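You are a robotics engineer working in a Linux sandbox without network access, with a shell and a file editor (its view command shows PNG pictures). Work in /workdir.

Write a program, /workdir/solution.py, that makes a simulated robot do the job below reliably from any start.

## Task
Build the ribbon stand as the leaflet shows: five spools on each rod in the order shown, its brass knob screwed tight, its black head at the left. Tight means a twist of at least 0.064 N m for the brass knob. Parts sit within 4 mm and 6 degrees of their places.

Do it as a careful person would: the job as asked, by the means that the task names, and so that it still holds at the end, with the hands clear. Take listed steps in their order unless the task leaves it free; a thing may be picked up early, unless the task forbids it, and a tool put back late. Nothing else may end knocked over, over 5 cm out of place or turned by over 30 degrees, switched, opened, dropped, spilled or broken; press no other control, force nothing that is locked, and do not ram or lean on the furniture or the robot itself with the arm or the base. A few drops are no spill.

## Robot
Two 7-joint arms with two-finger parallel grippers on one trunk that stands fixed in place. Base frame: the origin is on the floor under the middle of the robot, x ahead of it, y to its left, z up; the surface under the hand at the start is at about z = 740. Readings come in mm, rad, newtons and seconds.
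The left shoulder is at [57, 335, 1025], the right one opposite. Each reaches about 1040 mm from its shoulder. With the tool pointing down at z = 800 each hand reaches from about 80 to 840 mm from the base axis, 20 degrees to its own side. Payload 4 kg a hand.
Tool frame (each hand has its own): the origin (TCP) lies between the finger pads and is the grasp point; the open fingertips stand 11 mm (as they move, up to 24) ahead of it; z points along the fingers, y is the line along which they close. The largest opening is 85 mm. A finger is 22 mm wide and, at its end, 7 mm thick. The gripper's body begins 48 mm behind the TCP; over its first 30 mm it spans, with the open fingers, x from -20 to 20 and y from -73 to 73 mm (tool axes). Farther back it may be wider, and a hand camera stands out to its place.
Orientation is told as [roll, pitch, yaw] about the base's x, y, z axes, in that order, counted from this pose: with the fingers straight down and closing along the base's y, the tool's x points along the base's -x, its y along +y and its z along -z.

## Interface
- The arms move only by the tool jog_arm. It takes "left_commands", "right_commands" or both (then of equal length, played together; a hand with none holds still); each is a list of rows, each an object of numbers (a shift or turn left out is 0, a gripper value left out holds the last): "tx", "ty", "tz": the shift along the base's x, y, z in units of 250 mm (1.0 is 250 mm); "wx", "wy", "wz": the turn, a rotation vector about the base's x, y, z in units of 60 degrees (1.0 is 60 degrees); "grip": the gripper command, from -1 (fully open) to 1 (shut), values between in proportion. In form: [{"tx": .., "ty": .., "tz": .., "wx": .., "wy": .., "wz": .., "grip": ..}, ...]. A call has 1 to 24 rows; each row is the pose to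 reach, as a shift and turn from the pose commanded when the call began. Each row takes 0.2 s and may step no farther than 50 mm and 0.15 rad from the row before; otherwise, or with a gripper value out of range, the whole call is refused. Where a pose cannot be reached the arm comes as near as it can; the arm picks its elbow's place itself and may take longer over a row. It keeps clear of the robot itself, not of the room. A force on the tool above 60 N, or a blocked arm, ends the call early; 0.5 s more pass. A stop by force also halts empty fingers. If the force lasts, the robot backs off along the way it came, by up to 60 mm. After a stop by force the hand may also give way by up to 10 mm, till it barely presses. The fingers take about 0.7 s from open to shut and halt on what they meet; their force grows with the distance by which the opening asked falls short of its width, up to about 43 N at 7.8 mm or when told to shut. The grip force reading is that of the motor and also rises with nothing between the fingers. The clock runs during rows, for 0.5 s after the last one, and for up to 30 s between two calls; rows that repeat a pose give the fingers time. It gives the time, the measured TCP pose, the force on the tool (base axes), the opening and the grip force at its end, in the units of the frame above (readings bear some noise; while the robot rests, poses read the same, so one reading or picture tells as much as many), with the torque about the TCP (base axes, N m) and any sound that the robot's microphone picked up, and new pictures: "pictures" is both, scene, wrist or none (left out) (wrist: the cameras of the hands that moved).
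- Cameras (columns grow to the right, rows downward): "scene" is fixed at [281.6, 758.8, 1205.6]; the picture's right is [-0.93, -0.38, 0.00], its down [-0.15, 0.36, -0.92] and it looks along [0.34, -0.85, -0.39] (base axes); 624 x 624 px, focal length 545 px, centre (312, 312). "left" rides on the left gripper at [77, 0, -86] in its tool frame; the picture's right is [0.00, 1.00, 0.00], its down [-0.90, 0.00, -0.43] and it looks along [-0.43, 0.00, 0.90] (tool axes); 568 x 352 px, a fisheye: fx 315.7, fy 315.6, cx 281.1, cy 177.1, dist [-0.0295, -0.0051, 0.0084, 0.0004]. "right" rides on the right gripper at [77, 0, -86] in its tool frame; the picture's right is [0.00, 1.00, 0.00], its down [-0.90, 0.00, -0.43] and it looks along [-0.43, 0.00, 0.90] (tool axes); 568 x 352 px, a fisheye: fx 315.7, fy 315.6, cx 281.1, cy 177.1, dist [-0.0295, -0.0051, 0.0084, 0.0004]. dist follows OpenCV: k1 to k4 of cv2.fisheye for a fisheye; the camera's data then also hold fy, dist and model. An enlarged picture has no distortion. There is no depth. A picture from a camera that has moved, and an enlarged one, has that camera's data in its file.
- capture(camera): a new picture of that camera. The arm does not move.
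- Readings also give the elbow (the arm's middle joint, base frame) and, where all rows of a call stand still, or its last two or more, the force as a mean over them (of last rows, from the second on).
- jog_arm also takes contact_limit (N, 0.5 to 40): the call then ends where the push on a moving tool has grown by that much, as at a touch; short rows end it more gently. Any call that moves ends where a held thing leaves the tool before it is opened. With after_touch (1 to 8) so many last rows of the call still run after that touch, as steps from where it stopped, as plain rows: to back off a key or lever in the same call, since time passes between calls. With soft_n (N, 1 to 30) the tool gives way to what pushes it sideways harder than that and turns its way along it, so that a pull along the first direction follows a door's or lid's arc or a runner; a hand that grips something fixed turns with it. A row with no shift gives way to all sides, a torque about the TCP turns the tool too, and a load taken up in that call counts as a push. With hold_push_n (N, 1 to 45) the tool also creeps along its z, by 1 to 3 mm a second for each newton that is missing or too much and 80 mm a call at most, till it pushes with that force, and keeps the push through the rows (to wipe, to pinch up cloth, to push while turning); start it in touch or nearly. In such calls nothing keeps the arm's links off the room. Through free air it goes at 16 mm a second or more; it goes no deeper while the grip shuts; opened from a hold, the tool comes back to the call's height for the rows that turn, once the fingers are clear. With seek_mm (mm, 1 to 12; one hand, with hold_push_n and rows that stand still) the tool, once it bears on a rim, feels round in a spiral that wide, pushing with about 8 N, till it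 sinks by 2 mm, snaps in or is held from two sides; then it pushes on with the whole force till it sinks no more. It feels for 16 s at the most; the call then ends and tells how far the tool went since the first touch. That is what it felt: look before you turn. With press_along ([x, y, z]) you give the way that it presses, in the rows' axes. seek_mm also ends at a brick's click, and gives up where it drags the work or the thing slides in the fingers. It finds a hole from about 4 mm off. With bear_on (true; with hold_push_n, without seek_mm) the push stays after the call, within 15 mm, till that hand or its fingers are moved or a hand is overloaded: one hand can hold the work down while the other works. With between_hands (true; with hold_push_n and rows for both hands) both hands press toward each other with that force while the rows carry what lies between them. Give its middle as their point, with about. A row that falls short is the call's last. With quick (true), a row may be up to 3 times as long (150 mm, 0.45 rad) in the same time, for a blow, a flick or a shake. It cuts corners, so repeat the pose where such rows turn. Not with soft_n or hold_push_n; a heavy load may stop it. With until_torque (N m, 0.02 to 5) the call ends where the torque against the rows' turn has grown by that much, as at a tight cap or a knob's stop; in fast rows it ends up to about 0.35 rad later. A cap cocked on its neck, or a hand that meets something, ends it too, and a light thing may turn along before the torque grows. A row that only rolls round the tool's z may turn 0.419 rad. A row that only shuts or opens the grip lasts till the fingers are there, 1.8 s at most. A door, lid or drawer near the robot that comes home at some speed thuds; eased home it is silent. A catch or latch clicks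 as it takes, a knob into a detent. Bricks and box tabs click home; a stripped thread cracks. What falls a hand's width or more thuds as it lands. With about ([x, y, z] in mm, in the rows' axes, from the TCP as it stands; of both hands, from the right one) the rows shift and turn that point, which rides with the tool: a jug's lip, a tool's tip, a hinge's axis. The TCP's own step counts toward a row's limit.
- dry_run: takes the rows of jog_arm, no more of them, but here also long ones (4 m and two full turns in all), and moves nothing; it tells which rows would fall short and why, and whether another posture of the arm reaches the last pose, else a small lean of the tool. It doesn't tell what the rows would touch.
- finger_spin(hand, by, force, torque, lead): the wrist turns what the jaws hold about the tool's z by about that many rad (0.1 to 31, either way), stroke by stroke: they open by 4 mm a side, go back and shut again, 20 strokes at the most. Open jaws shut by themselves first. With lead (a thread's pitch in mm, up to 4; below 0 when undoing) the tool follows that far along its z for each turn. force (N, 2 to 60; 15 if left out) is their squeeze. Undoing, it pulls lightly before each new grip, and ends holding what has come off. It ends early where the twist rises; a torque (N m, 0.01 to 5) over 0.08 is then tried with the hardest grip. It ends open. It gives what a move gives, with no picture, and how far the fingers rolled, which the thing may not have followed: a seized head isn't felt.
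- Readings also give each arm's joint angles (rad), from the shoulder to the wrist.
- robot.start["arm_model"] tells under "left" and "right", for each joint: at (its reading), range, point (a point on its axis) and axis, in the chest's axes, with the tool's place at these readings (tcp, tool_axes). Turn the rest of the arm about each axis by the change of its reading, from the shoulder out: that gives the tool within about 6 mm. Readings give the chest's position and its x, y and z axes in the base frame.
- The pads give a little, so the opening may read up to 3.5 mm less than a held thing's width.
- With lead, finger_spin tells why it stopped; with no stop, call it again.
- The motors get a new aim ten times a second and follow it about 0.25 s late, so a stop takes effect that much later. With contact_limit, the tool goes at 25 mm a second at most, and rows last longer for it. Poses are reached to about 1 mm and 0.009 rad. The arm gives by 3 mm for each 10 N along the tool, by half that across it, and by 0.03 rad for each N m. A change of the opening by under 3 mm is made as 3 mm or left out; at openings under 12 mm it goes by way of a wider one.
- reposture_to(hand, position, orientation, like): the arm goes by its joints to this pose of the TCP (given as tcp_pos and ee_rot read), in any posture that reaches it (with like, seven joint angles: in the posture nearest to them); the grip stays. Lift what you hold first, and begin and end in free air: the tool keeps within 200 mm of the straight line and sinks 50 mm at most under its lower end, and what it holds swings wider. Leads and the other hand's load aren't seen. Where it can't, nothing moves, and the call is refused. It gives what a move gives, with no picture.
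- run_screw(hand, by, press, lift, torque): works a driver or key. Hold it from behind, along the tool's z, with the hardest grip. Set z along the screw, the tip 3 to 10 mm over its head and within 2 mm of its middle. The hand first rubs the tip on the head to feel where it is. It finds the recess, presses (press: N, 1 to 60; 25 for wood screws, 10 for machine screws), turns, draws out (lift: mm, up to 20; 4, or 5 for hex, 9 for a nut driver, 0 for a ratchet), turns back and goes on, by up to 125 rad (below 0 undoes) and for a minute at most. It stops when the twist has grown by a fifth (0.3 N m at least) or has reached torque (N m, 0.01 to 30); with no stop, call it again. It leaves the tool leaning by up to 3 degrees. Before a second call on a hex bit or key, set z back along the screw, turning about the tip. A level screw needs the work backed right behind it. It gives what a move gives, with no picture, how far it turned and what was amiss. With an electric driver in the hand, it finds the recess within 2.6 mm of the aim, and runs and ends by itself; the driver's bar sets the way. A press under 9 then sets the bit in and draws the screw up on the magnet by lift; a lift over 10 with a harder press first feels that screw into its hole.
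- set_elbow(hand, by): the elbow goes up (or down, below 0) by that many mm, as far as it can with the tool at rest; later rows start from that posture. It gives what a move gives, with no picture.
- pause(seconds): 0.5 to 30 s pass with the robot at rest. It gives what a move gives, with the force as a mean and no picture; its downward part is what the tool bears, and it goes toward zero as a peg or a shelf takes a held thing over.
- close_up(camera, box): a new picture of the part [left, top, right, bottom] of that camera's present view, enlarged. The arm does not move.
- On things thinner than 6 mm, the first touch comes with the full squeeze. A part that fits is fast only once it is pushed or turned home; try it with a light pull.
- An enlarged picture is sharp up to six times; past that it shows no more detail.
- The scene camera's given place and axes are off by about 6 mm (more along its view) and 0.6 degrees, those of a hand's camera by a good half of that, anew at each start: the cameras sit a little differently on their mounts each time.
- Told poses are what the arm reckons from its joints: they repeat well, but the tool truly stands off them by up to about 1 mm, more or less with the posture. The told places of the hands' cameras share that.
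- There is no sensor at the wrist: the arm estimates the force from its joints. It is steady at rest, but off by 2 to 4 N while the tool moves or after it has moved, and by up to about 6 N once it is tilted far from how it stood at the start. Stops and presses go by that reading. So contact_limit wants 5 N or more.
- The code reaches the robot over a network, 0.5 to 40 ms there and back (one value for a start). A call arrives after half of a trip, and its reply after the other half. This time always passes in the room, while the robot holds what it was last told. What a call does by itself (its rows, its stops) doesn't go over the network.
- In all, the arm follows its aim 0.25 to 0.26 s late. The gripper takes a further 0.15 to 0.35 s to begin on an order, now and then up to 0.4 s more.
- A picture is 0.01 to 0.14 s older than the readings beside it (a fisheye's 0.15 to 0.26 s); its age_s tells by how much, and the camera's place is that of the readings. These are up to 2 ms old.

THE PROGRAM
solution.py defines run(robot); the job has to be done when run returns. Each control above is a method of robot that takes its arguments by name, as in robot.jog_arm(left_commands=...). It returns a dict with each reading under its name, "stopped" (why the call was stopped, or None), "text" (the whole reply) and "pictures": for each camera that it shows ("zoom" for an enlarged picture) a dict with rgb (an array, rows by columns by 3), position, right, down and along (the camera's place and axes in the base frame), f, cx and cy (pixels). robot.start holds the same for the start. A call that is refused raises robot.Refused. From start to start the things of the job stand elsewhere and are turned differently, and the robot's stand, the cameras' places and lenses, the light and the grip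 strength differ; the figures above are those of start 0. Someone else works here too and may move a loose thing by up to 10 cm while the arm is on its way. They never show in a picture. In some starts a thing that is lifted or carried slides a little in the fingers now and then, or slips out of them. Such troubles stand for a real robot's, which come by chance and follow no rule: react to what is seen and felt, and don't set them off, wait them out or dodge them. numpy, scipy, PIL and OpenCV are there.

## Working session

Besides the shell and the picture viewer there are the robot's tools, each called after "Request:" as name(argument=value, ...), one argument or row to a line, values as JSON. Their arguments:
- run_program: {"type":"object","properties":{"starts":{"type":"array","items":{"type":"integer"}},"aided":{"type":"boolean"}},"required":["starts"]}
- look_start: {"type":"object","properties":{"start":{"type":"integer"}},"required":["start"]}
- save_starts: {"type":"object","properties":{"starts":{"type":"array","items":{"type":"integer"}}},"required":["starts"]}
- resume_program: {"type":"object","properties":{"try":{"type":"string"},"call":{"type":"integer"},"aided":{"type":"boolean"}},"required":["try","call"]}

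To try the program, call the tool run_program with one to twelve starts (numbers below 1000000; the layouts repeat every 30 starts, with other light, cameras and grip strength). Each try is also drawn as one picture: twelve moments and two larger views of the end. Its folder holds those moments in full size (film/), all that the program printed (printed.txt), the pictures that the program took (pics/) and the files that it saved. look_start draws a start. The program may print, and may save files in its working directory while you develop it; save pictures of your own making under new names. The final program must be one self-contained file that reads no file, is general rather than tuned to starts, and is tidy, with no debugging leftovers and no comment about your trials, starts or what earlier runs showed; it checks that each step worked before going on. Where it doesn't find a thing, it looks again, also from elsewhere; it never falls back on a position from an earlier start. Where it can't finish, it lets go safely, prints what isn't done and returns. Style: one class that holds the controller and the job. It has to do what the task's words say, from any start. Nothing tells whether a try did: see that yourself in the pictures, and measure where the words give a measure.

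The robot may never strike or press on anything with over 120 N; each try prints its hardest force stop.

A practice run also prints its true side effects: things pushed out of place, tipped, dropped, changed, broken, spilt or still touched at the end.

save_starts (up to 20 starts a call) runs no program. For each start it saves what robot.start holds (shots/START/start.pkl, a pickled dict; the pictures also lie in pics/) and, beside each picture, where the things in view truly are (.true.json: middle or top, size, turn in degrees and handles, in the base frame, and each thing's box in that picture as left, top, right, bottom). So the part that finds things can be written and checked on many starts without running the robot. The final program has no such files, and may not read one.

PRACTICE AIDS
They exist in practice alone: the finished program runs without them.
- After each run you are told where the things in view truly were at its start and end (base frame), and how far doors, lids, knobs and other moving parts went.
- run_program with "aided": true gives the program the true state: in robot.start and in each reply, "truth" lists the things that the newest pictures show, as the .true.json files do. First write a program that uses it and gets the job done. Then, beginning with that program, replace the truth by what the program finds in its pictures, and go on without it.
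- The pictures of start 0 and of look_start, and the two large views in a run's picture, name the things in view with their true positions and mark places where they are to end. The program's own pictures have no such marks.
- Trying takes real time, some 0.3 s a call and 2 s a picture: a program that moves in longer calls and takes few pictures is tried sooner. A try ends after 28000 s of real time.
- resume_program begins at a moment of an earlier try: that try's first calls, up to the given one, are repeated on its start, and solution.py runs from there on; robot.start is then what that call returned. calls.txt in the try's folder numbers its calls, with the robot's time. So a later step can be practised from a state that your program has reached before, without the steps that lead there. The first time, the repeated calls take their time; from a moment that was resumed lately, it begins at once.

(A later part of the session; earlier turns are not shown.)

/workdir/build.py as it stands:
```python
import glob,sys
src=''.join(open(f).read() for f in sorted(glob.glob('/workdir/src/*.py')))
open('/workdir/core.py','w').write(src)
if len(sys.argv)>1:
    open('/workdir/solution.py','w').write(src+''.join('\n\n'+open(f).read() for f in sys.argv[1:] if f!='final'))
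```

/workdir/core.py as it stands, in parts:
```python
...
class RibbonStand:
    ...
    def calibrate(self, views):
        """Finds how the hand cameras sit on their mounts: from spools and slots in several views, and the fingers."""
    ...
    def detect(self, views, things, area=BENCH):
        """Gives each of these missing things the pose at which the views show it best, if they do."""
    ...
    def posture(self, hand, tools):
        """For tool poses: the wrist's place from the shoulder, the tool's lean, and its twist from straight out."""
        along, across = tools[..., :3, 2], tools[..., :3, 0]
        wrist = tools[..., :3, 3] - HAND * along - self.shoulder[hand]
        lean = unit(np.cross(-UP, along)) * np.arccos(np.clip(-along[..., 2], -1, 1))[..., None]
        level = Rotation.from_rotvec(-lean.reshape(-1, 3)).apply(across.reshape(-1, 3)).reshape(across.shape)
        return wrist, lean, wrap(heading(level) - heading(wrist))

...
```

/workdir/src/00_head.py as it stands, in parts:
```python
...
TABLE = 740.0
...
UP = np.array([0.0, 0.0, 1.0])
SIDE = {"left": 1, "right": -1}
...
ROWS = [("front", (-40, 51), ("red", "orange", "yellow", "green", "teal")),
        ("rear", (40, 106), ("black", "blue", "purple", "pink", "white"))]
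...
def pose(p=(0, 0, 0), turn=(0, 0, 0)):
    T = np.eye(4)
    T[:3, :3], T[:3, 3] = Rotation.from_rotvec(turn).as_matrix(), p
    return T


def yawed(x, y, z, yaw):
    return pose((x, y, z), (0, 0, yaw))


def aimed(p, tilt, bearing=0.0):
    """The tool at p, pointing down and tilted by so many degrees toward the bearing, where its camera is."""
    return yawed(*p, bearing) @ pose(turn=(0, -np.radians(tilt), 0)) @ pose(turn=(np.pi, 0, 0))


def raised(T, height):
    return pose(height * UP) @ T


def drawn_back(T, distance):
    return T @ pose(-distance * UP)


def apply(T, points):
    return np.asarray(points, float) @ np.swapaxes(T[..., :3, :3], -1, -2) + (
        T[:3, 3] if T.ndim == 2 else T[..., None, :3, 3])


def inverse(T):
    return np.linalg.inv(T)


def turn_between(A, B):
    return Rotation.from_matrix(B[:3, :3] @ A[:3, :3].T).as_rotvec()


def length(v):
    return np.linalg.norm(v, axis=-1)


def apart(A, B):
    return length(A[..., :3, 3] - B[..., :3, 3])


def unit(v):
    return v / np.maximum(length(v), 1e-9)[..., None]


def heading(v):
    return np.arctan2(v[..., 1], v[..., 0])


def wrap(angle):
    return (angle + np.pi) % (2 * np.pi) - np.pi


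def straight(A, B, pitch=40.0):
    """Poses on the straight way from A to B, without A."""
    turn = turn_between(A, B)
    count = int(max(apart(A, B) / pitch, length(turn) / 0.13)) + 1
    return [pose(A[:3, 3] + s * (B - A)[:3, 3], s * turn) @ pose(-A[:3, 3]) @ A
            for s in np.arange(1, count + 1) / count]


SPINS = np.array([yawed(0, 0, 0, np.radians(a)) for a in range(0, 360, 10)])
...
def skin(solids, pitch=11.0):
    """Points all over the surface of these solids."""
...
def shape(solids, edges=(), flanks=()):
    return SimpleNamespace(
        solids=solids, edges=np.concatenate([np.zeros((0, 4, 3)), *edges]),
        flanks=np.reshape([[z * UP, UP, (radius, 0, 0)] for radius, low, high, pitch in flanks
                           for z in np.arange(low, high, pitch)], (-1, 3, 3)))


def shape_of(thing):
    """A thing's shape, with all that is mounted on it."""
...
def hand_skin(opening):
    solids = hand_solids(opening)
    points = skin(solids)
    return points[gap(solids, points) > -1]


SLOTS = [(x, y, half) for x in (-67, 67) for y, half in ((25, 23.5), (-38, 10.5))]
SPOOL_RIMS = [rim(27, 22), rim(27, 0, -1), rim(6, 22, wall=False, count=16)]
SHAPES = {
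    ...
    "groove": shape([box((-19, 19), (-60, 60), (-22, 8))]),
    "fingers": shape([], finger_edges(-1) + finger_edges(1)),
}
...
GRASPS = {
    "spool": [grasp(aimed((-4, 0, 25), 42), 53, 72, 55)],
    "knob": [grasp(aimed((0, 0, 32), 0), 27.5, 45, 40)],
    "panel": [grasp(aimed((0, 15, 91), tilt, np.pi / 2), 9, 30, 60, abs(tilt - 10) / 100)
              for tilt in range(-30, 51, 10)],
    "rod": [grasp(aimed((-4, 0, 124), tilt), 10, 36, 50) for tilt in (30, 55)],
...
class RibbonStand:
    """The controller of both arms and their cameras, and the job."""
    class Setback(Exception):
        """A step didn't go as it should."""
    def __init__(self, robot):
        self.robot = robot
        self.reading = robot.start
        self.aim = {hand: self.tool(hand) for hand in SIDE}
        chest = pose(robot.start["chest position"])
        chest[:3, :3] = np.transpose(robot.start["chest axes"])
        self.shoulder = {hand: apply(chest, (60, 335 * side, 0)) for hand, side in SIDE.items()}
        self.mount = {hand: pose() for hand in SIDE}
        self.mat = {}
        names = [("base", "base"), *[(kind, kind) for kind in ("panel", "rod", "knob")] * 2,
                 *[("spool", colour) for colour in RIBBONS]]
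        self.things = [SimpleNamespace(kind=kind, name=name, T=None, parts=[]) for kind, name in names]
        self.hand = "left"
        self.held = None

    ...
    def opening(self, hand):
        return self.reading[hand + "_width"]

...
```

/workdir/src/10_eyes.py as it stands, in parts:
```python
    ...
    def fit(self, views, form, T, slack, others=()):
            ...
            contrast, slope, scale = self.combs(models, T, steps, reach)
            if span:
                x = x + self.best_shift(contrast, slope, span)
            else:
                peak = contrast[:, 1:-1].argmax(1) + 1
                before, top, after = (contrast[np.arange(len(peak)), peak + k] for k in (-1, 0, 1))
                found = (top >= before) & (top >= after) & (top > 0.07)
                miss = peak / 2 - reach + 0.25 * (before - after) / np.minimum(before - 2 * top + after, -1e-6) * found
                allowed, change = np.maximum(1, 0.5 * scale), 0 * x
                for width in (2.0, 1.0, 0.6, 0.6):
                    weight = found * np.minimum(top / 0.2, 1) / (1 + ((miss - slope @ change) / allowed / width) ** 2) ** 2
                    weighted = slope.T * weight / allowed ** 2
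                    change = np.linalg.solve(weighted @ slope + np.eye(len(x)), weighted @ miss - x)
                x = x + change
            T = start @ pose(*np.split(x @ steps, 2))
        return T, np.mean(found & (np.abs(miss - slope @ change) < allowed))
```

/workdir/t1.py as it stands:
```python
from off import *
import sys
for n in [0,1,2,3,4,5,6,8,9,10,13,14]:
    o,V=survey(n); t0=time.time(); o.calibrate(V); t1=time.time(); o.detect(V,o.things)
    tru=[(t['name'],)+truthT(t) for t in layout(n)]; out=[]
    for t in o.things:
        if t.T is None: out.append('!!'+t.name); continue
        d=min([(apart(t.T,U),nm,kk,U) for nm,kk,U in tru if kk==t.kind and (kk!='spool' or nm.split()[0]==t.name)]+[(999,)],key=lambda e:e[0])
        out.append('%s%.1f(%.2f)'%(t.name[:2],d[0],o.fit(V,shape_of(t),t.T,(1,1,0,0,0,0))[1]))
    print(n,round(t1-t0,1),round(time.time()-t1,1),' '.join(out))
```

```bash
cd /workdir; sed -i 's/SPOOL_RIMS = \[rim(27, 22), rim(27, 0, -1), /SPOOL_RIMS = [rim(27, 22), /' src/00_head.py
sed -i 's/allowed, change = np.maximum(1, 0.5 \* scale), 0 \* x/allowed, change = np.maximum(1 if len(views) == 1 else 1.4, 0.5 * scale), 0 * x/' src/10_eyes.py
cat > src/15_arms.py <<'E'

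    # ---- Moving the arms

    def follow(self, ways, opening=None, look=False, **options):
        """Leads each hand through its poses, and tells whether that went without a stop."""
        rows = max(map(len, ways.values())) + 2 * look
        ways = {hand: way + way[-1:] * (rows - len(way)) for hand, way in ways.items()}
        for first in range(0, rows, 24):
            commands = {hand + "_commands": self.rows(self.tool(hand), way[first:first + 24], opening)
                        for hand, way in ways.items()}
            self.obey(self.robot.jog_arm, pictures="wrist" if look and first + 24 >= rows else "none",
                      **commands, **options)
            ends = [(self.tool(hand), way[:first + 24][-1]) for hand, way in ways.items()]
            if self.reading["stopped"] or any(apart(*end) > 12 or length(turn_between(*end)) > 0.05 for end in ends):
                return False
        return True

    @staticmethod
    def rows(start, way, opening):
        rows, last = [], np.zeros(3)
        for T in way:
            turn = turn_between(start, T)
            last = min((turn, turn - 2 * np.pi * unit(turn)), key=lambda v: length(v - last))
            values = np.r_[(T - start)[:3, 3] / 250, last / np.radians(60)]
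            rows.append(dict(zip(("tx", "ty", "tz", "wx", "wy", "wz"), values.tolist())))
            if opening is not None:
                rows[-1]["grip"] = float(np.clip(1 - 2 * opening / 85, -1, 1))
        return rows

    def obey(self, control, **arguments):
        """Calls one of the robot's controls and keeps track of what the hand holds."""
        try:
            self.reading = control(**arguments)
        except self.robot.Refused as refusal:
            raise self.Setback(f"the robot refused a move ({refusal})") from refusal
        if self.held:
            thing = self.held.thing
            thing.T = self.tool(self.hand) @ self.held.T
            if "left the tool" in (self.reading["stopped"] or "") or self.opening(self.hand) < self.held.grip.width - 4:
                self.held = None
                self.lose(thing)
                raise self.Setback(f"the {thing.name} slipped out of the fingers")

    def glide(self, goal, pitch=40.0, **options):
        """The working hand goes straight to a pose. Tells whether it got there."""
        return self.follow({self.hand: straight(self.tool(self.hand), goal, pitch)}, **options)

    def set_opening(self, opening):
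        self.follow({self.hand: [self.tool(self.hand)]}, opening)

    def twist(self, hand):
        """The hand's twist from straight out, counted on past half a turn as its joints are."""
        joints = self.reading[hand + "_joint angles"]
        about = -SIDE[hand] * (joints[4] + joints[6])
        return about + wrap(self.posture(hand, self.tool(hand))[2] - about)

    def way(self, hand, goal, height):
        """Poses that lead straight up or down to a height, across at that height, and on to the goal."""
        start = self.tool(hand)
        (wrist, lean, _), (last_wrist, last_lean, last_twist) = self.posture(hand, start), self.posture(hand, goal)
        first = np.r_[start[:2, 3], height, lean, heading(wrist) + self.twist(hand)]
        last = np.r_[goal[:2, 3], height, last_lean, heading(last_wrist) + last_twist]
        count = int(max(length((last - first)[:2]) / 38, length((last - first)[3:]) / 0.125)) + 2
        corners = [start]
        for v in np.linspace(first, last, count):
            T = pose(v[:3], v[3:6]) @ aimed((0, 0, 0), 0, v[6])
            wrist = self.posture(hand, T)[0]
            out = length(wrist[:2])
            near, far = (np.sqrt(max(reach ** 2 - wrist[2] ** 2, 1)) for reach in (315, 724))
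            T[:2, 3] += wrist[:2] * (np.clip(out, near, far) / out - 1)
            corners.append(T)
        corners.append(goal)
        return [T for A, B in zip(corners, corners[1:]) if apart(A, B) > 1 or length(turn_between(A, B)) > 0.01
                for T in straight(A, B, 45)] + [goal]

    def clear_way(self, goal, opening):
        """The lowest way to the goal that leaves room round the hand and its load; an empty hand stays high."""
        start, solids = self.tool(self.hand), self.solids(self.held and self.held.thing)
        points = hand_skin(round(max(opening or 0, self.opening(self.hand))))
        if self.held:
            points = np.r_[points, apply(self.held.T, skin(shape_of(self.held.thing).solids))]
        wanted = min(18, self.room([start, goal], points, solids) - 1)
        lowest = (min if self.held else max)(start[2, 3], goal[2, 3])
        best = -np.inf, None
        for height in np.arange(lowest, max(lowest, TABLE + 380) + 1, 25):
            way = self.way(self.hand, goal, height)
            dense = [T for A, B in zip([start] + way, way) for T in straight(A, B, 14)]
            room = self.room(dense, points, solids)
            if room >= wanted:
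                return way
            best = max(best, (room, way), key=lambda option: option[0])
        return best[1]

    def travel(self, goal, opening=None, look=False):
        """Brings the working hand to a pose in free air, if need be in a new posture, and returns its view."""
        if not self.follow({self.hand: self.clear_way(goal, opening)}, opening, look):
            self.start_afresh(goal)
            if not self.follow({self.hand: self.clear_way(goal, opening)}, opening, look):
                raise self.Setback(f"the {self.hand} arm doesn't get there")
        return self.view(self.hand) if look else None

    def start_afresh(self, goal):
        """Lifts the hand high over the table and gives the arm its natural posture for the goal."""
        hand, side = self.hand, SIDE[self.hand]
        height = TABLE + 330
        self.follow({hand: self.way(hand, raised(self.tool(hand), height - self.tool(hand)[2, 3]), height)[:6]})
        T = self.way(hand, raised(goal, height - goal[2, 3]), height)[-3]
        wrist, _, twist = self.posture(hand, T)
        angles = Rotation.from_matrix(T[:3, :3] * (-1, 1, -1)).as_euler("xyz")
        self.obey(self.robot.reposture_to, hand=hand, position=T[:3, 3].tolist(), orientation=angles.tolist(),
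                  like=[float(-side * heading(wrist)), 0.5, 0, 1.4, 0, 1.2, float(-side * twist)])

    def park(self):
        self.travel(aimed((400, 520 * SIDE[self.hand], TABLE + 300), 10))

    def use(self, hand):
        if hand != self.hand:
            self.park()
            self.hand = hand
E
cat > src/30_job.py <<'E'

    # ---- Knowing where things are

    def survey(self):
        """Both hands look the table over from several places. Returns their views."""
        views = []
        for x, tilt, share in ((560, 10, 0.5), (650, 25, 0), (420, 25, 0)):
            ways = {}
            for hand, side in SIDE.items():
                goal = aimed((x, 220 * side, TABLE + 300), tilt, share * self.twist(hand))
                ways[hand] = self.way(hand, goal, max(goal[2, 3], self.tool(hand)[2, 3]))
            if self.follow(ways, 85, look=True):
                views += [self.view(hand) for hand in SIDE]
        for self.hand in SIDE:
            self.park()
        return views

    def look_round(self):
        views = [self.view(hand) for hand in SIDE] + self.survey()
        self.calibrate(views)
        self.detect(views, self.things)
        self.things += [SimpleNamespace(kind="groove", name="groove", T=thing.T, parts=[])
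                        for thing in self.things if thing.kind == "panel" and thing.T is not None]

    def lose(self, thing):
        thing.last_seen, thing.T = thing.T, None

    def confirm(self, thing, view):
        """Corrects a thing's pose from a near view; it counts as lost if it isn't where it was."""
        has_yaw = thing.kind in ("base", "panel")
        T, share = self.fit([view], shape_of(thing), thing.T, (7, 7, 0.7, 0, 0, 0.05 * has_yaw), self.occluders(thing))
        if not share or share < 0.4:
            self.lose(thing)
            raise self.Setback(f"the {thing.name} isn't where it was")
        thing.T = T

    def occluders(self, thing):
        return self.solids(thing)

    def need(self, name):
        """The loose things of this name whose places are known, after a search if there are none."""
        things = [thing for thing in self.things if thing.name == name]
        for thing in things:
            if thing.T is None:
                self.search(thing)
        things = [thing for thing in things if thing.T is not None]
        if not things:
            raise self.Setback(f"no {name} is to be seen")
        return things

    def search(self, thing):
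        """Looks for a thing round where it was last seen, and then all over the table."""
        if getattr(thing, "last_seen", None) is not None:
            x, y = thing.last_seen[:2, 3]
            if abs(y) > 120:
                self.use("left" if y > 0 else "right")
            views = [self.travel(aimed((np.clip(x - 40, 400, 700), y + aside, TABLE + 270), 25), 85, look=True)
                     for aside in (-50, 50)]
            self.detect(views, [thing], ((x - 200, x + 200), (y - 250, y + 250)))
        if thing.T is None:
            self.detect(self.survey(), self.things)

    # ---- Taking and placing

    def take(self, thing, plan):
        """Looks at a thing from close by, grips it and lifts it."""
        grip = plan.grip
        self.use(plan.hand)
        thing.T = plan.start
        view = self.travel(drawn_back(thing.T @ grip.tool, grip.run_in), grip.opening, look=True)
        self.confirm(thing, view)
        tool = thing.T @ grip.tool
        way = straight(self.tool(self.hand), drawn_back(tool, grip.run_in - 10)) + straight(
            drawn_back(tool, grip.run_in - 10), tool, 10)
        if not self.follow({self.hand: way}, contact_limit=10):
            self.back_off(grip)
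            raise self.Setback(f"the fingers met something on their way to the {thing.name}")
        self.set_opening(0)
        if abs(self.opening(self.hand) - grip.width) > 3.5:
            self.back_off(grip)
            self.lose(thing)
            raise self.Setback(f"the fingers missed the {thing.name}")
        self.held = SimpleNamespace(thing=thing, grip=grip, T=inverse(self.tool(self.hand)) @ thing.T)
        self.held.T[1, 3] = inverse(grip.tool)[1, 3]
        if not self.glide(raised(self.tool(self.hand), 40), 15):
            raise self.Setback(f"the {thing.name} doesn't lift")

    def back_off(self, grip, look=False):
        """Opens the fingers and draws them back."""
        self.held = None
        self.set_opening(grip.opening)
        self.glide(drawn_back(self.tool(self.hand), grip.run_in), 20, look=look)
        return self.view(self.hand) if look else None

    def carry(self, T):
        """Brings the held thing to a pose, sees how it sits in the fingers there, and returns the view."""
        view = self.travel(T @ inverse(self.held.T), look=True)
        thing = self.held.thing
        pivot = inverse(view.tool) @ thing.T
        form = shape_of(SimpleNamespace(name="hand", kind="hand", parts=[SimpleNamespace(**{**vars(thing), "T": pivot})]))
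        seen, share = self.fit([view], form, view.tool, (6, 0.5, 6, 0, 0.15, 0))
        if not share or share < 0.35:
            raise self.Setback(f"the {thing.name} doesn't sit in the fingers as it should")
        thing.T = seen @ pivot
        self.held.T = inverse(view.tool) @ thing.T
        return view

    def lower(self, seat, height, force=8):
        """Sets the held thing down on its seat from so far above, and returns how far short of it it stopped."""
        tool = seat @ inverse(self.held.T)
        above = raised(tool, height)
        self.glide(raised(tool, max(height, self.held.thing.T[2, 3] - seat[2, 3])), 25)
        self.glide(above, 10)
        self.follow({self.hand: straight(above, tool, 5)}, contact_limit=force)
        return self.held.thing.T[2, 3] - seat[2, 3]

    def mount_on(self, whole, thing, T):
        self.things = [other for other in self.things if other is not thing]
        thing.T = T
        whole.parts.append(thing)

    # ---- The steps

    def set_panel(self, x):
        base, seat = self.need("base")[0], pose((x, 0, 0))
        plans = [(self.plan(panel, GRASPS["panel"], panel.T[None], (base.T @ seat)[None], 35), panel)
                 for panel in self.need("panel")]
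        plans = [option for option in plans if option[0]]
        if not plans:
            raise self.Setback("the slots are out of reach")
        plan, panel = min(plans, key=lambda option: option[0].cost)
        self.take(panel, plan)
        self.confirm(base, self.carry(raised(plan.goal, 35)))
        if self.lower(base.T @ seat, 19) > 3:
            raise self.Setback("the panel's tabs don't go into their slots")
        self.mount_on(base, panel, seat)
        self.confirm(base, self.back_off(plan.grip, look=True))

    def thread(self, rod, colour):
        spool, seat = self.need(colour)[0], pose((28 + 22 * len(rod.parts)) * UP)
        rise = 164 - seat[2, 3]
        plan = self.plan(spool, GRASPS["spool"], spool.T @ SPINS, raised(rod.T @ seat, 2) @ SPINS, rise)
        if not plan:
            raise self.Setback(f"the {colour} spool can't be brought to the rod")
        self.take(spool, plan)
        self.confirm(rod, self.carry(raised(plan.goal, rise) @ pose((-75, 0, 0))))
        goal = plan.goal.copy()
        goal[:3, 3] = apply(rod.T @ seat, 2 * UP)
        if self.lower(goal, rise - 8) > 6:
            raise self.Setback(f"the {colour} spool doesn't go down the rod")
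        self.mount_on(rod, spool, seat)
        self.confirm(rod, self.back_off(plan.grip, look=True))

    def cap(self, rod):
        plans = [(self.plan(knob, GRASPS["knob"], knob.T @ SPINS, rod.T @ pose(149 * UP) @ SPINS, 15), knob)
                 for knob in self.need("knob")]
        plans = [option for option in plans if option[0]]
        if not plans:
            raise self.Setback("no knob can be brought to the rod")
        plan, knob = min(plans, key=lambda option: option[0].cost)
        self.take(knob, plan)
        self.confirm(rod, self.carry(raised(plan.goal, 15) @ pose((-40, 0, 0))))
        goal = plan.goal.copy()
        goal[:3, 3] = apply(rod.T, 146 * UP)
        self.lower(goal, 10, 5)
        self.mount_on(rod, knob, pose(143 * UP))
        self.held = None
        for stroke in range(10):
            self.stroke(5 if stroke < 8 else 8)
        self.confirm(rod, self.back_off(plan.grip, look=True))

    def stroke(self, press):
        """Presses the knob down, turns it as far as the wrist goes, and takes a new grip."""
        start, turn = self.tool(self.hand), self.twist(self.hand) + 2.6
        lead = turn / (2 * np.pi)
        steps = np.linspace(0, 1, int(turn / 0.24) + 2)
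        self.follow({self.hand: [raised(start, -press - s * lead) @ yawed(0, 0, 0, s * turn) for s in steps]})
        self.glide(raised(self.tool(self.hand), press))
        self.set_opening(38)
        start = self.tool(self.hand)
        self.follow({self.hand: [start @ yawed(0, 0, 0, -a) for a in np.linspace(0, 5.2, 21)[1:]]})
        self.set_opening(0)

    def lay(self, rod, notch):
        base, seat = self.need("base")[0], pose((-85.5, *notch), (0, np.pi / 2, 0))
        plan = self.plan(rod, GRASPS["loaded rod"], rod.T @ SPINS, base.T @ seat @ SPINS, 55)
        if not plan:
            raise self.Setback("the rod can't be brought to its notches")
        seat = inverse(base.T) @ plan.goal
        self.take(rod, plan)
        self.confirm(base, self.carry(raised(plan.goal, 55)))
        if self.lower(raised(base.T @ seat, -1), 45) > 5:
            raise self.Setback("the rod doesn't go into its notches")
        self.mount_on(base, rod, seat)
        self.confirm(base, self.back_off(plan.grip, look=True))

    def build(self):
        self.look_round()
        for x in (-67, 67):
            self.set_panel(x)
        for _, notch, colours in ROWS:
            rod = self.need("rod")[0]
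            for colour in colours:
                self.thread(rod, colour)
            self.cap(rod)
            self.lay(rod, notch)
        self.park()


def run(robot):
    RibbonStand(robot).build()
E
python3 - <<'E'
s=open('/workdir/src/00_head.py').read()
s=s.replace('''    "fingers": shape(''','''    "hand": shape([]),
    "fingers": shape(''')
s=s.replace('''        self.aim = {hand: self.tool(hand) for hand in SIDE}
''','')
open('/workdir/src/00_head.py','w').write(s)
E
cat > dev.py <<'E'
import pickle as _pk, time as _tm, traceback as _tb, json as _js
class Dev(RibbonStand):
    def __init__(s,robot):
        s.L=open('log.txt','w',buffering=1); s.nv=0; s.calls=0; s.quiet=False; s.t0=_tm.time(); s.depth=0; s.truth=None
        RibbonStand.__init__(s,robot)
    def log(s,*a): print('%4d %6.1f'%(s.calls,s.reading['clock']),*a,file=s.L)
    def obey(s,control,**kw):
        before={h:s.tool(h) for h in SIDE}
        def wrapped(**k):
            r=control(**k); s.calls+=1; s.reading=r
            for h in SIDE:
                rows=k.get(h+'_commands')
                if rows or k.get('hand')==h:
                    e=''
                    if rows:
                        q=rows[-1]; G=pose(before[h][:3,3]+250*np.array([q.get(c,0) for c in('tx','ty','tz')]),np.radians(60)*np.array([q.get(c,0) for c in('wx','wy','wz')]))@pose(-before[h][:3,3])@before[h]
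                        e='n%d err %s %s'%(len(rows),np.round((s.tool(h)-G)[:3,3],1),np.round(1e3*turn_between(G,s.tool(h))).astype(int))
                    s.log('   ',h[0],e,'p',np.round(r[h+'_tcp_pos']).astype(int),'q',np.round(r[h+'_joint angles'],1),'ez',round(r[h+'_elbow'][2]),'F',r[h+'_ft_force'],'Tz',r[h+'_wrist_torque'][2],'w',r[h+'_width'],
                      ' | '.join(l for l in r['text'].split('\n') if l.strip() and not l.startswith(('left_','right_','chest','clock','picture','pics')))[:260])
            if r.get('truth'): s.truth=r['truth']
            return r
        RibbonStand.obey(s,wrapped,**kw)
    def view(s,hand):
        v=RibbonStand.view(s,hand); v.n=s.nv; s.nv+=1; v.truth=s.reading.get('truth')
        p=dict(s.reading['pictures'][hand]); p['rgb']=cv2.imencode('.png',p['rgb'])[1]
        _pk.dump(dict(pic=p,hand=hand,tool=v.tool,w=s.opening(hand),mount=s.mount,mat=s.mat,things=s.things,held=s.held,truth=v.truth,call=s.calls),open('v%03d.pkl'%v.n,'wb'))
        return v
    def fit(s,views,form,T,slack,others=()):
        R,sh=RibbonStand.fit(s,views,form,T,slack,others)
        if not s.quiet:
            d=inverse(T)@R; s.log('  fit v%d'%views[0].n,'edges',len(form.edges),'share',sh and round(sh,2),'d',np.round(d[:3,3],1),np.round(1e3*Rotation.from_matrix(d[:3,:3]).as_rotvec()).astype(int))
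            _pk.dump(dict(views=[v.n for v in views],form=form,T0=T,T=R,slack=slack,others=others,share=sh,mount=s.mount),open('f%03d_%d.pkl'%(views[0].n,len(form.edges)),'wb'))
        return R,sh
    def against_truth(s,thing,view):
        if not view.truth or thing.T is None: return
        c=apply(thing.T,dict(base=(0,0,-9),panel=(0,0,53.5),rod=(0,0,76),spool=(0,0,11),knob=(0,0,14))[thing.kind])
        key=dict(base='stand base',panel='panel',rod='rod',knob='knob').get(thing.kind,thing.name+' ribbon')
        ts=[t for t in view.truth if key in t['name']]
        if ts:
            t=min(ts,key=lambda t:length(c-t['centre'])); s.log('  TRUTH',thing.name,'est-true',np.round(c-t['centre'],1),'yaw',round(np.degrees(heading(thing.T[:3,0])),1),t['yaw'],'tilt',round(np.degrees(np.arccos(min(1,thing.T[2,2]))),1),t.get('tilt'))
    def confirm(s,thing,view,*a,**k):
        r=RibbonStand.confirm(s,thing,view,*a,**k); s.against_truth(thing,view); return r
    def carry(s,*a,**k):
        v=RibbonStand.carry(s,*a,**k); s.against_truth(s.held.thing,v); return v
def _quiet(name):
    def f(s,*a,**k):
        old,s.quiet=s.quiet,True
        try: return getattr(RibbonStand,name)(s,*a,**k)
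        finally:
            s.quiet=old
            if name=='detect': s.log('detect',[(t.name,None if t.T is None else np.round(t.T[:3,3]).astype(int).tolist(),None if t.T is None else round(t.T[2,2],1)) for t in a[1]])
            else: s.log('mount',{h:(np.round(M[:3,3],1),np.round(1e3*Rotation.from_matrix(M[:3,:3]).as_rotvec(),1)) for h,M in s.mount.items()})
    setattr(Dev,name,f)
for _n in('calibrate','detect'): _quiet(_n)
def _traced(name):
    def f(s,*a,**k):
        def d(x):
            if hasattr(x,'kind'): return x.name
            if hasattr(x,'grip') and hasattr(x,'cost'): return '%s cost %.2f tilt %d'%(x.hand,x.cost,round(np.degrees(np.arccos(-x.grip.tool[2,2]))))
            return str(x) if isinstance(x,(str,int,float,tuple)) else '.'
        s.log('>',name,*map(d,a))
        try: r=getattr(RibbonStand,name)(s,*a,**k)
        except RibbonStand.Setback as e:
            if not hasattr(e,'told'): e.told=1; s.log('SETBACK',e); print(s.calls,e)
            raise
        if isinstance(r,(float,bool)): s.log('<',name,round(r,1))
        return r
    if hasattr(RibbonStand,name): setattr(Dev,name,f)
for _n in 'set_panel thread cap lay take lower search start_afresh back_off shift_base shift_rod stand_up put_down tighten recover bring'.split(): _traced(_n)
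def run(robot):
    s=Dev(robot)
    try: s.build()
    except Exception as e:
        s.log(_tb.format_exc()); print('EXC',repr(e))
    s.log('END real',round(_tm.time()-s.t0)); print('calls',s.calls,'clock',s.reading['clock'])
E
python3 build.py dev.py; python3 -c "import solution"; python3 t1.py | cut -c1-250
```

```text
0 4.0 6.7 ba0.7(0.88) pa0.4(0.89) ro0.9(0.81) kn0.8(0.84) pa0.9(0.88) ro0.9(0.78) kn53.4(0.81) re0.6(0.77) or0.2(0.89) ye0.3(0.96) gr0.5(0.95) te0.8(0.78) bl0.3(0.92) bl0.4(0.90) pu0.9(0.87) pi0.5(0.94) wh0.9(0.67)
1 3.6 6.8 ba0.4(0.85) pa0.4(0.73) ro0.6(0.90) kn0.9(0.88) pa0.5(0.71) ro0.4(0.76) kn147.6(0.87) re1.2(0.75) or1.4(0.85) ye1.1(0.87) gr1.5(0.93) te0.6(0.76) bl0.8(0.83) bl1.0(0.84) pu0.7(0.88) pi1.0(0.79) wh0.8(0.73)
2 4.1 7.2 ba1.1(0.86) pa0.9(0.82) ro0.6(0.88) kn0.6(0.86) pa0.8(0.80) ro0.5(0.82) kn138.0(0.83) re2.0(0.89) or0.9(0.90) ye1.4(0.90) gr1.4(0.94) te1.5(0.82) bl0.9(0.94) bl0.9(0.74) pu0.9(0.93) pi1.5(0.91) wh2.6(0.97)
3 3.9 6.9 ba1.1(0.86) pa0.9(0.62) ro0.9(0.88) kn121.2(0.77) pa1.2(0.56) ro0.6(0.87) kn1.1(0.58) re0.8(0.73) or0.6(0.89) ye0.3(0.90) gr1.0(0.92) te0.4(0.78) bl0.8(0.96) bl1.1(0.93) pu0.9(0.86) pi0.3(0.88) wh0.5(0.88)
4 3.7 6.7 ba0.9(0.91) pa0.3(0.86) ro0.7(0.90) kn110.6(0.79) pa0.5(0.82) ro0.8(0.89) kn1.1(0.76) re1.0(0.91) or1.0(0.90) ye1.1(0.76) gr0.9(0.95) te0.9(1.00) bl0.7(0.95) bl1.2(0.81) pu0.1(0.72) pi0.8(0.84) wh0.3(1.00)
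5 3.7 6.8 ba0.4(0.78) pa0.8(0.68) ro1.1(0.68) kn95.2(0.78) pa1.1(0.65) ro1.7(0.68) kn1.7(0.72) re0.6(0.72) or0.3(0.87) ye1.3(0.92) gr0.2(0.95) te1.4(0.78) bl0.3(0.84) bl0.9(0.80) pu1.5(0.78) pi0.9(0.90) wh1.6(1.00)
6 4.2 6.9 ba0.3(0.82) pa1.4(0.85) ro0.8(0.79) kn125.9(0.81) pa1.0(0.82) ro0.1(0.68) kn0.3(0.78) re0.3(0.95) or0.3(0.92) ye0.7(0.78) gr0.6(0.93) te0.2(0.94) bl0.8(0.92) bl1.1(0.82) pu1.1(0.84) pi1.4(0.91) wh1.1(0.99)
8 3.6 6.7 ba0.9(0.82) pa1.7(0.67) ro1.7(0.88) kn86.6(0.87) pa0.9(0.63) ro1.3(0.79) kn1.6(0.79) re2.5(0.54) or2.0(0.88) ye0.9(0.91) gr1.1(0.91) te2.0(0.69) bl1.9(0.75) bl1.5(0.95) pu1.6(0.87) pi2.1(0.82) wh2.5(0.75)
9 3.8 6.6 ba0.2(0.77) pa0.9(0.89) ro1.3(0.77) kn102.8(0.68) pa1.0(0.88) ro0.5(0.74) kn1.1(0.70) re1.4(0.69) or1.1(0.91) ye0.4(0.84) gr0.1(0.94) te0.8(0.63) bl1.0(0.94) bl0.2(0.84) pu1.2(0.75) pi0.6(0.89) wh0.4(1.00)
10 3.7 7.1 ba0.5(0.83) pa1.2(0.79) ro1.0(0.83) kn1.0(0.80) pa0.4(0.65) ro0.3(0.81) kn120.7(0.77) re1.1(0.93) or1.1(0.94) ye0.7(0.80) gr1.1(0.94) te1.0(0.74) bl0.9(0.91) bl1.0(0.93) pu0.4(0.90) pi0.9(0.85) wh1.8(0.77)
13 3.7 7.0 ba0.7(0.89) pa0.8(0.88) ro1.1(0.88) kn0.5(0.81) pa0.5(0.80) ro0.5(0.85) kn177.4(0.80) re1.0(0.88) or0.4(0.88) ye0.8(0.83) gr1.0(0.92) te0.7(0.76) bl0.5(0.95) bl0.9(0.93) pu0.6(0.84) pi0.4(0.89) !!white
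14 3.8 6.7 ba0.6(0.88) pa0.7(0.79) ro0.8(0.84) kn115.8(0.82) pa0.1(0.66) ro0.9(0.78) kn0.5(0.80) re1.0(0.95) or0.6(0.94) ye1.3(0.75) gr0.5(0.79) te0.9(0.94) bl1.0(0.92) bl0.7(0.95) pu1.7(0.99) pi1.1(0.91) wh1.3(0.96)
```

Request:
run_program(
  starts=[7,12,0,10],
  aided=true,
)

```text
start 7: the program ran to its end; ended at 102 s after 37 calls; force stops 0; side effects: rack spool red is still touched; picture: runs/018_start7/film.png
truly, at the start (base frame, mm): stand base middle [487.0, 22.0, 749.0], turned -93.0 degrees; side panel middle [702.0, 174.0, 815.0], turned -63.0 degrees; side panel middle [730.0, 121.0, 815.0], turned -63.0 degrees; spool rod middle [500.0, 209.0, 816.0], turned 153.0 degrees; red ribbon spool middle [730.0, -230.0, 751.0], turned 111.0 degrees; orange ribbon spool middle [710.0, -120.0, 751.0], turned 127.0 degrees; yellow ribbon spool middle [494.0, -285.0, 751.0], turned -98.0 degrees; green ribbon spool middle [571.0, -149.0, 751.0], turned 148.0 degrees; teal ribbon spool middle [403.0, -270.0, 751.0], turned 64.0 degrees; spool rod middle [433.0, 291.0, 816.0], turned 112.0 degrees; black ribbon spool middle [598.0, -303.0, 751.0], turned -67.0 degrees; blue ribbon spool middle [468.0, -136.0, 751.0], turned -16.0 degrees; purple ribbon spool middle [725.0, 325.0, 751.0], turned -148.0 degrees; pink ribbon spool middle [498.0, -370.0, 751.0], turned -146.0 degrees; white ribbon spool middle [749.0, -327.0, 751.0], turned 168.0 degrees; brass knob middle [411.0, 441.0, 754.0], turned -58.0 degrees
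truly, at the end (base frame, mm): stand base middle [487.0, 22.0, 749.0], turned -93.0 degrees; side panel middle [483.0, -44.0, 810.0], turned -94.0 degrees; side panel middle [491.0, 89.0, 810.0], turned -93.0 degrees; spool rod middle [500.0, 209.0, 816.0], turned 153.0 degrees; red ribbon spool middle [590.0, -47.0, 1055.0], turned 138.0 degrees; orange ribbon spool middle [710.0, -120.0, 751.0], turned 127.0 degrees; yellow ribbon spool middle [494.0, -285.0, 751.0], turned -98.0 degrees; green ribbon spool middle [571.0, -149.0, 751.0], turned 148.0 degrees; teal ribbon spool middle [403.0, -270.0, 751.0], turned 64.0 degrees; spool rod middle [433.0, 291.0, 816.0], turned 112.0 degrees; black ribbon spool middle [598.0, -303.0, 751.0], turned -67.0 degrees; blue ribbon spool middle [468.0, -136.0, 751.0], turned -16.0 degrees; purple ribbon spool middle [725.0, 325.0, 751.0], turned -148.0 degrees; pink ribbon spool middle [498.0, -370.0, 751.0], turned -146.0 degrees; white ribbon spool middle [749.0, -327.0, 751.0], turned 168.0 degrees; brass knob middle [411.0, 441.0, 754.0], turned -58.0 degrees
36 the robot refused a move (it found no way there; nothing moved)
EXC Setback('the robot refused a move (it found no way there; nothing moved)')
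calls 36 clock 101.9

start 12: the program ran to its end; ended at 204 s after 84 calls; force stops 0; side effects: none; picture: runs/018_start12/film.png
truly, at the start (base frame, mm): stand base middle [570.0, 7.0, 749.0], turned -157.0 degrees; side panel middle [633.0, 243.0, 815.0], turned -81.0 degrees; side panel middle [642.0, 183.0, 815.0], turned -81.0 degrees; spool rod middle [428.0, 185.0, 816.0], turned 99.0 degrees; red ribbon spool middle [620.0, -270.0, 751.0], turned -90.0 degrees; orange ribbon spool middle [697.0, -196.0, 751.0], turned 103.0 degrees; yellow ribbon spool middle [405.0, -270.0, 751.0], turned 63.0 degrees; green ribbon spool middle [594.0, -173.0, 751.0], turned 50.0 degrees; teal ribbon spool middle [415.0, -408.0, 751.0], turned 121.0 degrees; spool rod middle [412.0, 248.0, 816.0], turned -163.0 degrees; black ribbon spool middle [495.0, -283.0, 751.0], turned 136.0 degrees; blue ribbon spool middle [400.0, -112.0, 751.0], turned -87.0 degrees; purple ribbon spool middle [661.0, 363.0, 751.0], turned -175.0 degrees; pink ribbon spool middle [549.0, -456.0, 751.0], turned -179.0 degrees; white ribbon spool middle [745.0, -308.0, 751.0], turned 84.0 degrees; brass knob middle [480.0, 304.0, 754.0], turned 7.0 degrees
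truly, at the end (base frame, mm): stand base middle [570.0, 7.0, 749.0], turned -157.0 degrees; side panel middle [509.0, -19.0, 810.0], turned -157.0 degrees; side panel middle [632.0, 33.0, 810.0], turned -157.0 degrees; spool rod middle [428.0, 185.0, 816.0], turned 99.0 degrees; red ribbon spool middle [412.0, 248.0, 779.0], turned -109.0 degrees; orange ribbon spool middle [412.0, 247.0, 801.0], turned 74.0 degrees; yellow ribbon spool middle [412.0, 248.0, 823.0], turned 64.0 degrees; green ribbon spool middle [413.0, 249.0, 845.0], turned -41.0 degrees; teal ribbon spool middle [412.0, 248.0, 867.0], turned -81.0 degrees; spool rod middle [412.0, 248.0, 816.0], turned -163.0 degrees; black ribbon spool middle [495.0, -283.0, 751.0], turned 136.0 degrees; blue ribbon spool middle [400.0, -112.0, 751.0], turned -87.0 degrees; purple ribbon spool middle [661.0, 363.0, 751.0], turned -175.0 degrees; pink ribbon spool middle [549.0, -456.0, 751.0], turned -179.0 degrees; white ribbon spool middle [745.0, -308.0, 751.0], turned 84.0 degrees; brass knob middle [480.0, 304.0, 754.0], turned 7.0 degrees
84 the knob slipped out of the fingers
EXC Setback('the knob slipped out of the fingers')
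calls 84 clock 203.6

start 0: the program ran to its end; ended at 68 s after 25 calls; force stops 0; side effects: rack side is still touched; picture: runs/018_start0/film.png
truly, at the start (base frame, mm): stand base middle [716.0, -28.0, 749.0], turned -80.0 degrees; side panel middle [685.0, 185.0, 815.0], turned -97.0 degrees; side panel middle [677.0, 125.0, 815.0], turned -97.0 degrees; spool rod middle [535.0, 53.0, 816.0], turned -79.0 degrees; red ribbon spool middle [717.0, -296.0, 751.0], turned 94.0 degrees; orange ribbon spool middle [770.0, -183.0, 751.0], turned -104.0 degrees; yellow ribbon spool middle [540.0, -334.0, 751.0], turned -88.0 degrees; green ribbon spool middle [571.0, -127.0, 751.0], turned -73.0 degrees; teal ribbon spool middle [496.0, -418.0, 751.0], turned 79.0 degrees; spool rod middle [487.0, 131.0, 816.0], turned -101.0 degrees; black ribbon spool middle [586.0, -246.0, 751.0], turned -65.0 degrees; blue ribbon spool middle [478.0, -185.0, 751.0], turned -131.0 degrees; purple ribbon spool middle [756.0, 323.0, 751.0], turned -103.0 degrees; pink ribbon spool middle [638.0, -352.0, 751.0], turned 89.0 degrees; white ribbon spool middle [732.0, -388.0, 751.0], turned -37.0 degrees; brass knob middle [577.0, 198.0, 754.0], turned 92.0 degrees
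truly, at the end (base frame, mm): stand base middle [716.0, -28.0, 749.0], turned -80.0 degrees; side panel middle [729.0, -94.0, 827.0], turned -79.0 degrees; side panel middle [704.0, 37.0, 810.0], turned -80.0 degrees; spool rod middle [535.0, 53.0, 816.0], turned -79.0 degrees; red ribbon spool middle [717.0, -296.0, 751.0], turned 94.0 degrees; orange ribbon spool middle [770.0, -183.0, 751.0], turned -104.0 degrees; yellow ribbon spool middle [540.0, -334.0, 751.0], turned -88.0 degrees; green ribbon spool middle [571.0, -127.0, 751.0], turned -73.0 degrees; teal ribbon spool middle [496.0, -418.0, 751.0], turned 79.0 degrees; spool rod middle [487.0, 131.0, 816.0], turned -101.0 degrees; black ribbon spool middle [586.0, -246.0, 751.0], turned -65.0 degrees; blue ribbon spool middle [478.0, -185.0, 751.0], turned -131.0 degrees; purple ribbon spool middle [756.0, 323.0, 751.0], turned -103.0 degrees; pink ribbon spool middle [638.0, -352.0, 751.0], turned 89.0 degrees; white ribbon spool middle [732.0, -388.0, 751.0], turned -37.0 degrees; brass knob middle [577.0, 198.0, 754.0], turned 92.0 degrees
25 the panel's tabs don't go into their slots
EXC Setback("the panel's tabs don't go into their slots")
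calls 25 clock 67.9

start 10: the program ran to its end; ended at 44 s after 13 calls; force stops 0; side effects: rack side is still touched; picture: runs/018_start10/film.png
truly, at the start (base frame, mm): stand base middle [496.0, -118.0, 749.0], turned -7.0 degrees; side panel middle [748.0, -28.0, 815.0], turned -101.0 degrees; side panel middle [736.0, -87.0, 815.0], turned -101.0 degrees; spool rod middle [563.0, 47.0, 816.0], turned -165.0 degrees; red ribbon spool middle [670.0, -420.0, 751.0], turned -90.0 degrees; orange ribbon spool middle [696.0, -283.0, 751.0], turned 73.0 degrees; yellow ribbon spool middle [491.0, -386.0, 751.0], turned 123.0 degrees; green ribbon spool middle [590.0, -273.0, 751.0], turned -113.0 degrees; teal ribbon spool middle [423.0, -521.0, 751.0], turned 159.0 degrees; spool rod middle [404.0, 90.0, 816.0], turned -161.0 degrees; black ribbon spool middle [576.0, -415.0, 751.0], turned -89.0 degrees; blue ribbon spool middle [431.0, -255.0, 751.0], turned 84.0 degrees; purple ribbon spool middle [696.0, 146.0, 751.0], turned 89.0 degrees; pink ribbon spool middle [536.0, -532.0, 751.0], turned -57.0 degrees; white ribbon spool middle [744.0, -494.0, 751.0], turned -91.0 degrees; brass knob middle [460.0, 298.0, 754.0], turned 111.0 degrees
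truly, at the end (base frame, mm): stand base middle [496.0, -118.0, 749.0], turned -7.0 degrees; side panel middle [748.0, -28.0, 815.0], turned -101.0 degrees; side panel middle [431.0, -106.0, 828.0], turned -7.0 degrees; spool rod middle [563.0, 47.0, 816.0], turned -165.0 degrees; red ribbon spool middle [670.0, -420.0, 751.0], turned -90.0 degrees; orange ribbon spool middle [696.0, -283.0, 751.0], turned 73.0 degrees; yellow ribbon spool middle [491.0, -386.0, 751.0], turned 123.0 degrees; green ribbon spool middle [590.0, -273.0, 751.0], turned -113.0 degrees; teal ribbon spool middle [423.0, -521.0, 751.0], turned 159.0 degrees; spool rod middle [404.0, 90.0, 816.0], turned -161.0 degrees; black ribbon spool middle [576.0, -415.0, 751.0], turned -89.0 degrees; blue ribbon spool middle [431.0, -255.0, 751.0], turned 84.0 degrees; purple ribbon spool middle [696.0, 146.0, 751.0], turned 89.0 degrees; pink ribbon spool middle [536.0, -532.0, 751.0], turned -57.0 degrees; white ribbon spool middle [744.0, -494.0, 751.0], turned -91.0 degrees; brass knob middle [460.0, 298.0, 754.0], turned 111.0 degrees
13 the panel's tabs don't go into their slots
EXC Setback("the panel's tabs don't go into their slots")
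calls 13 clock 43.6
```

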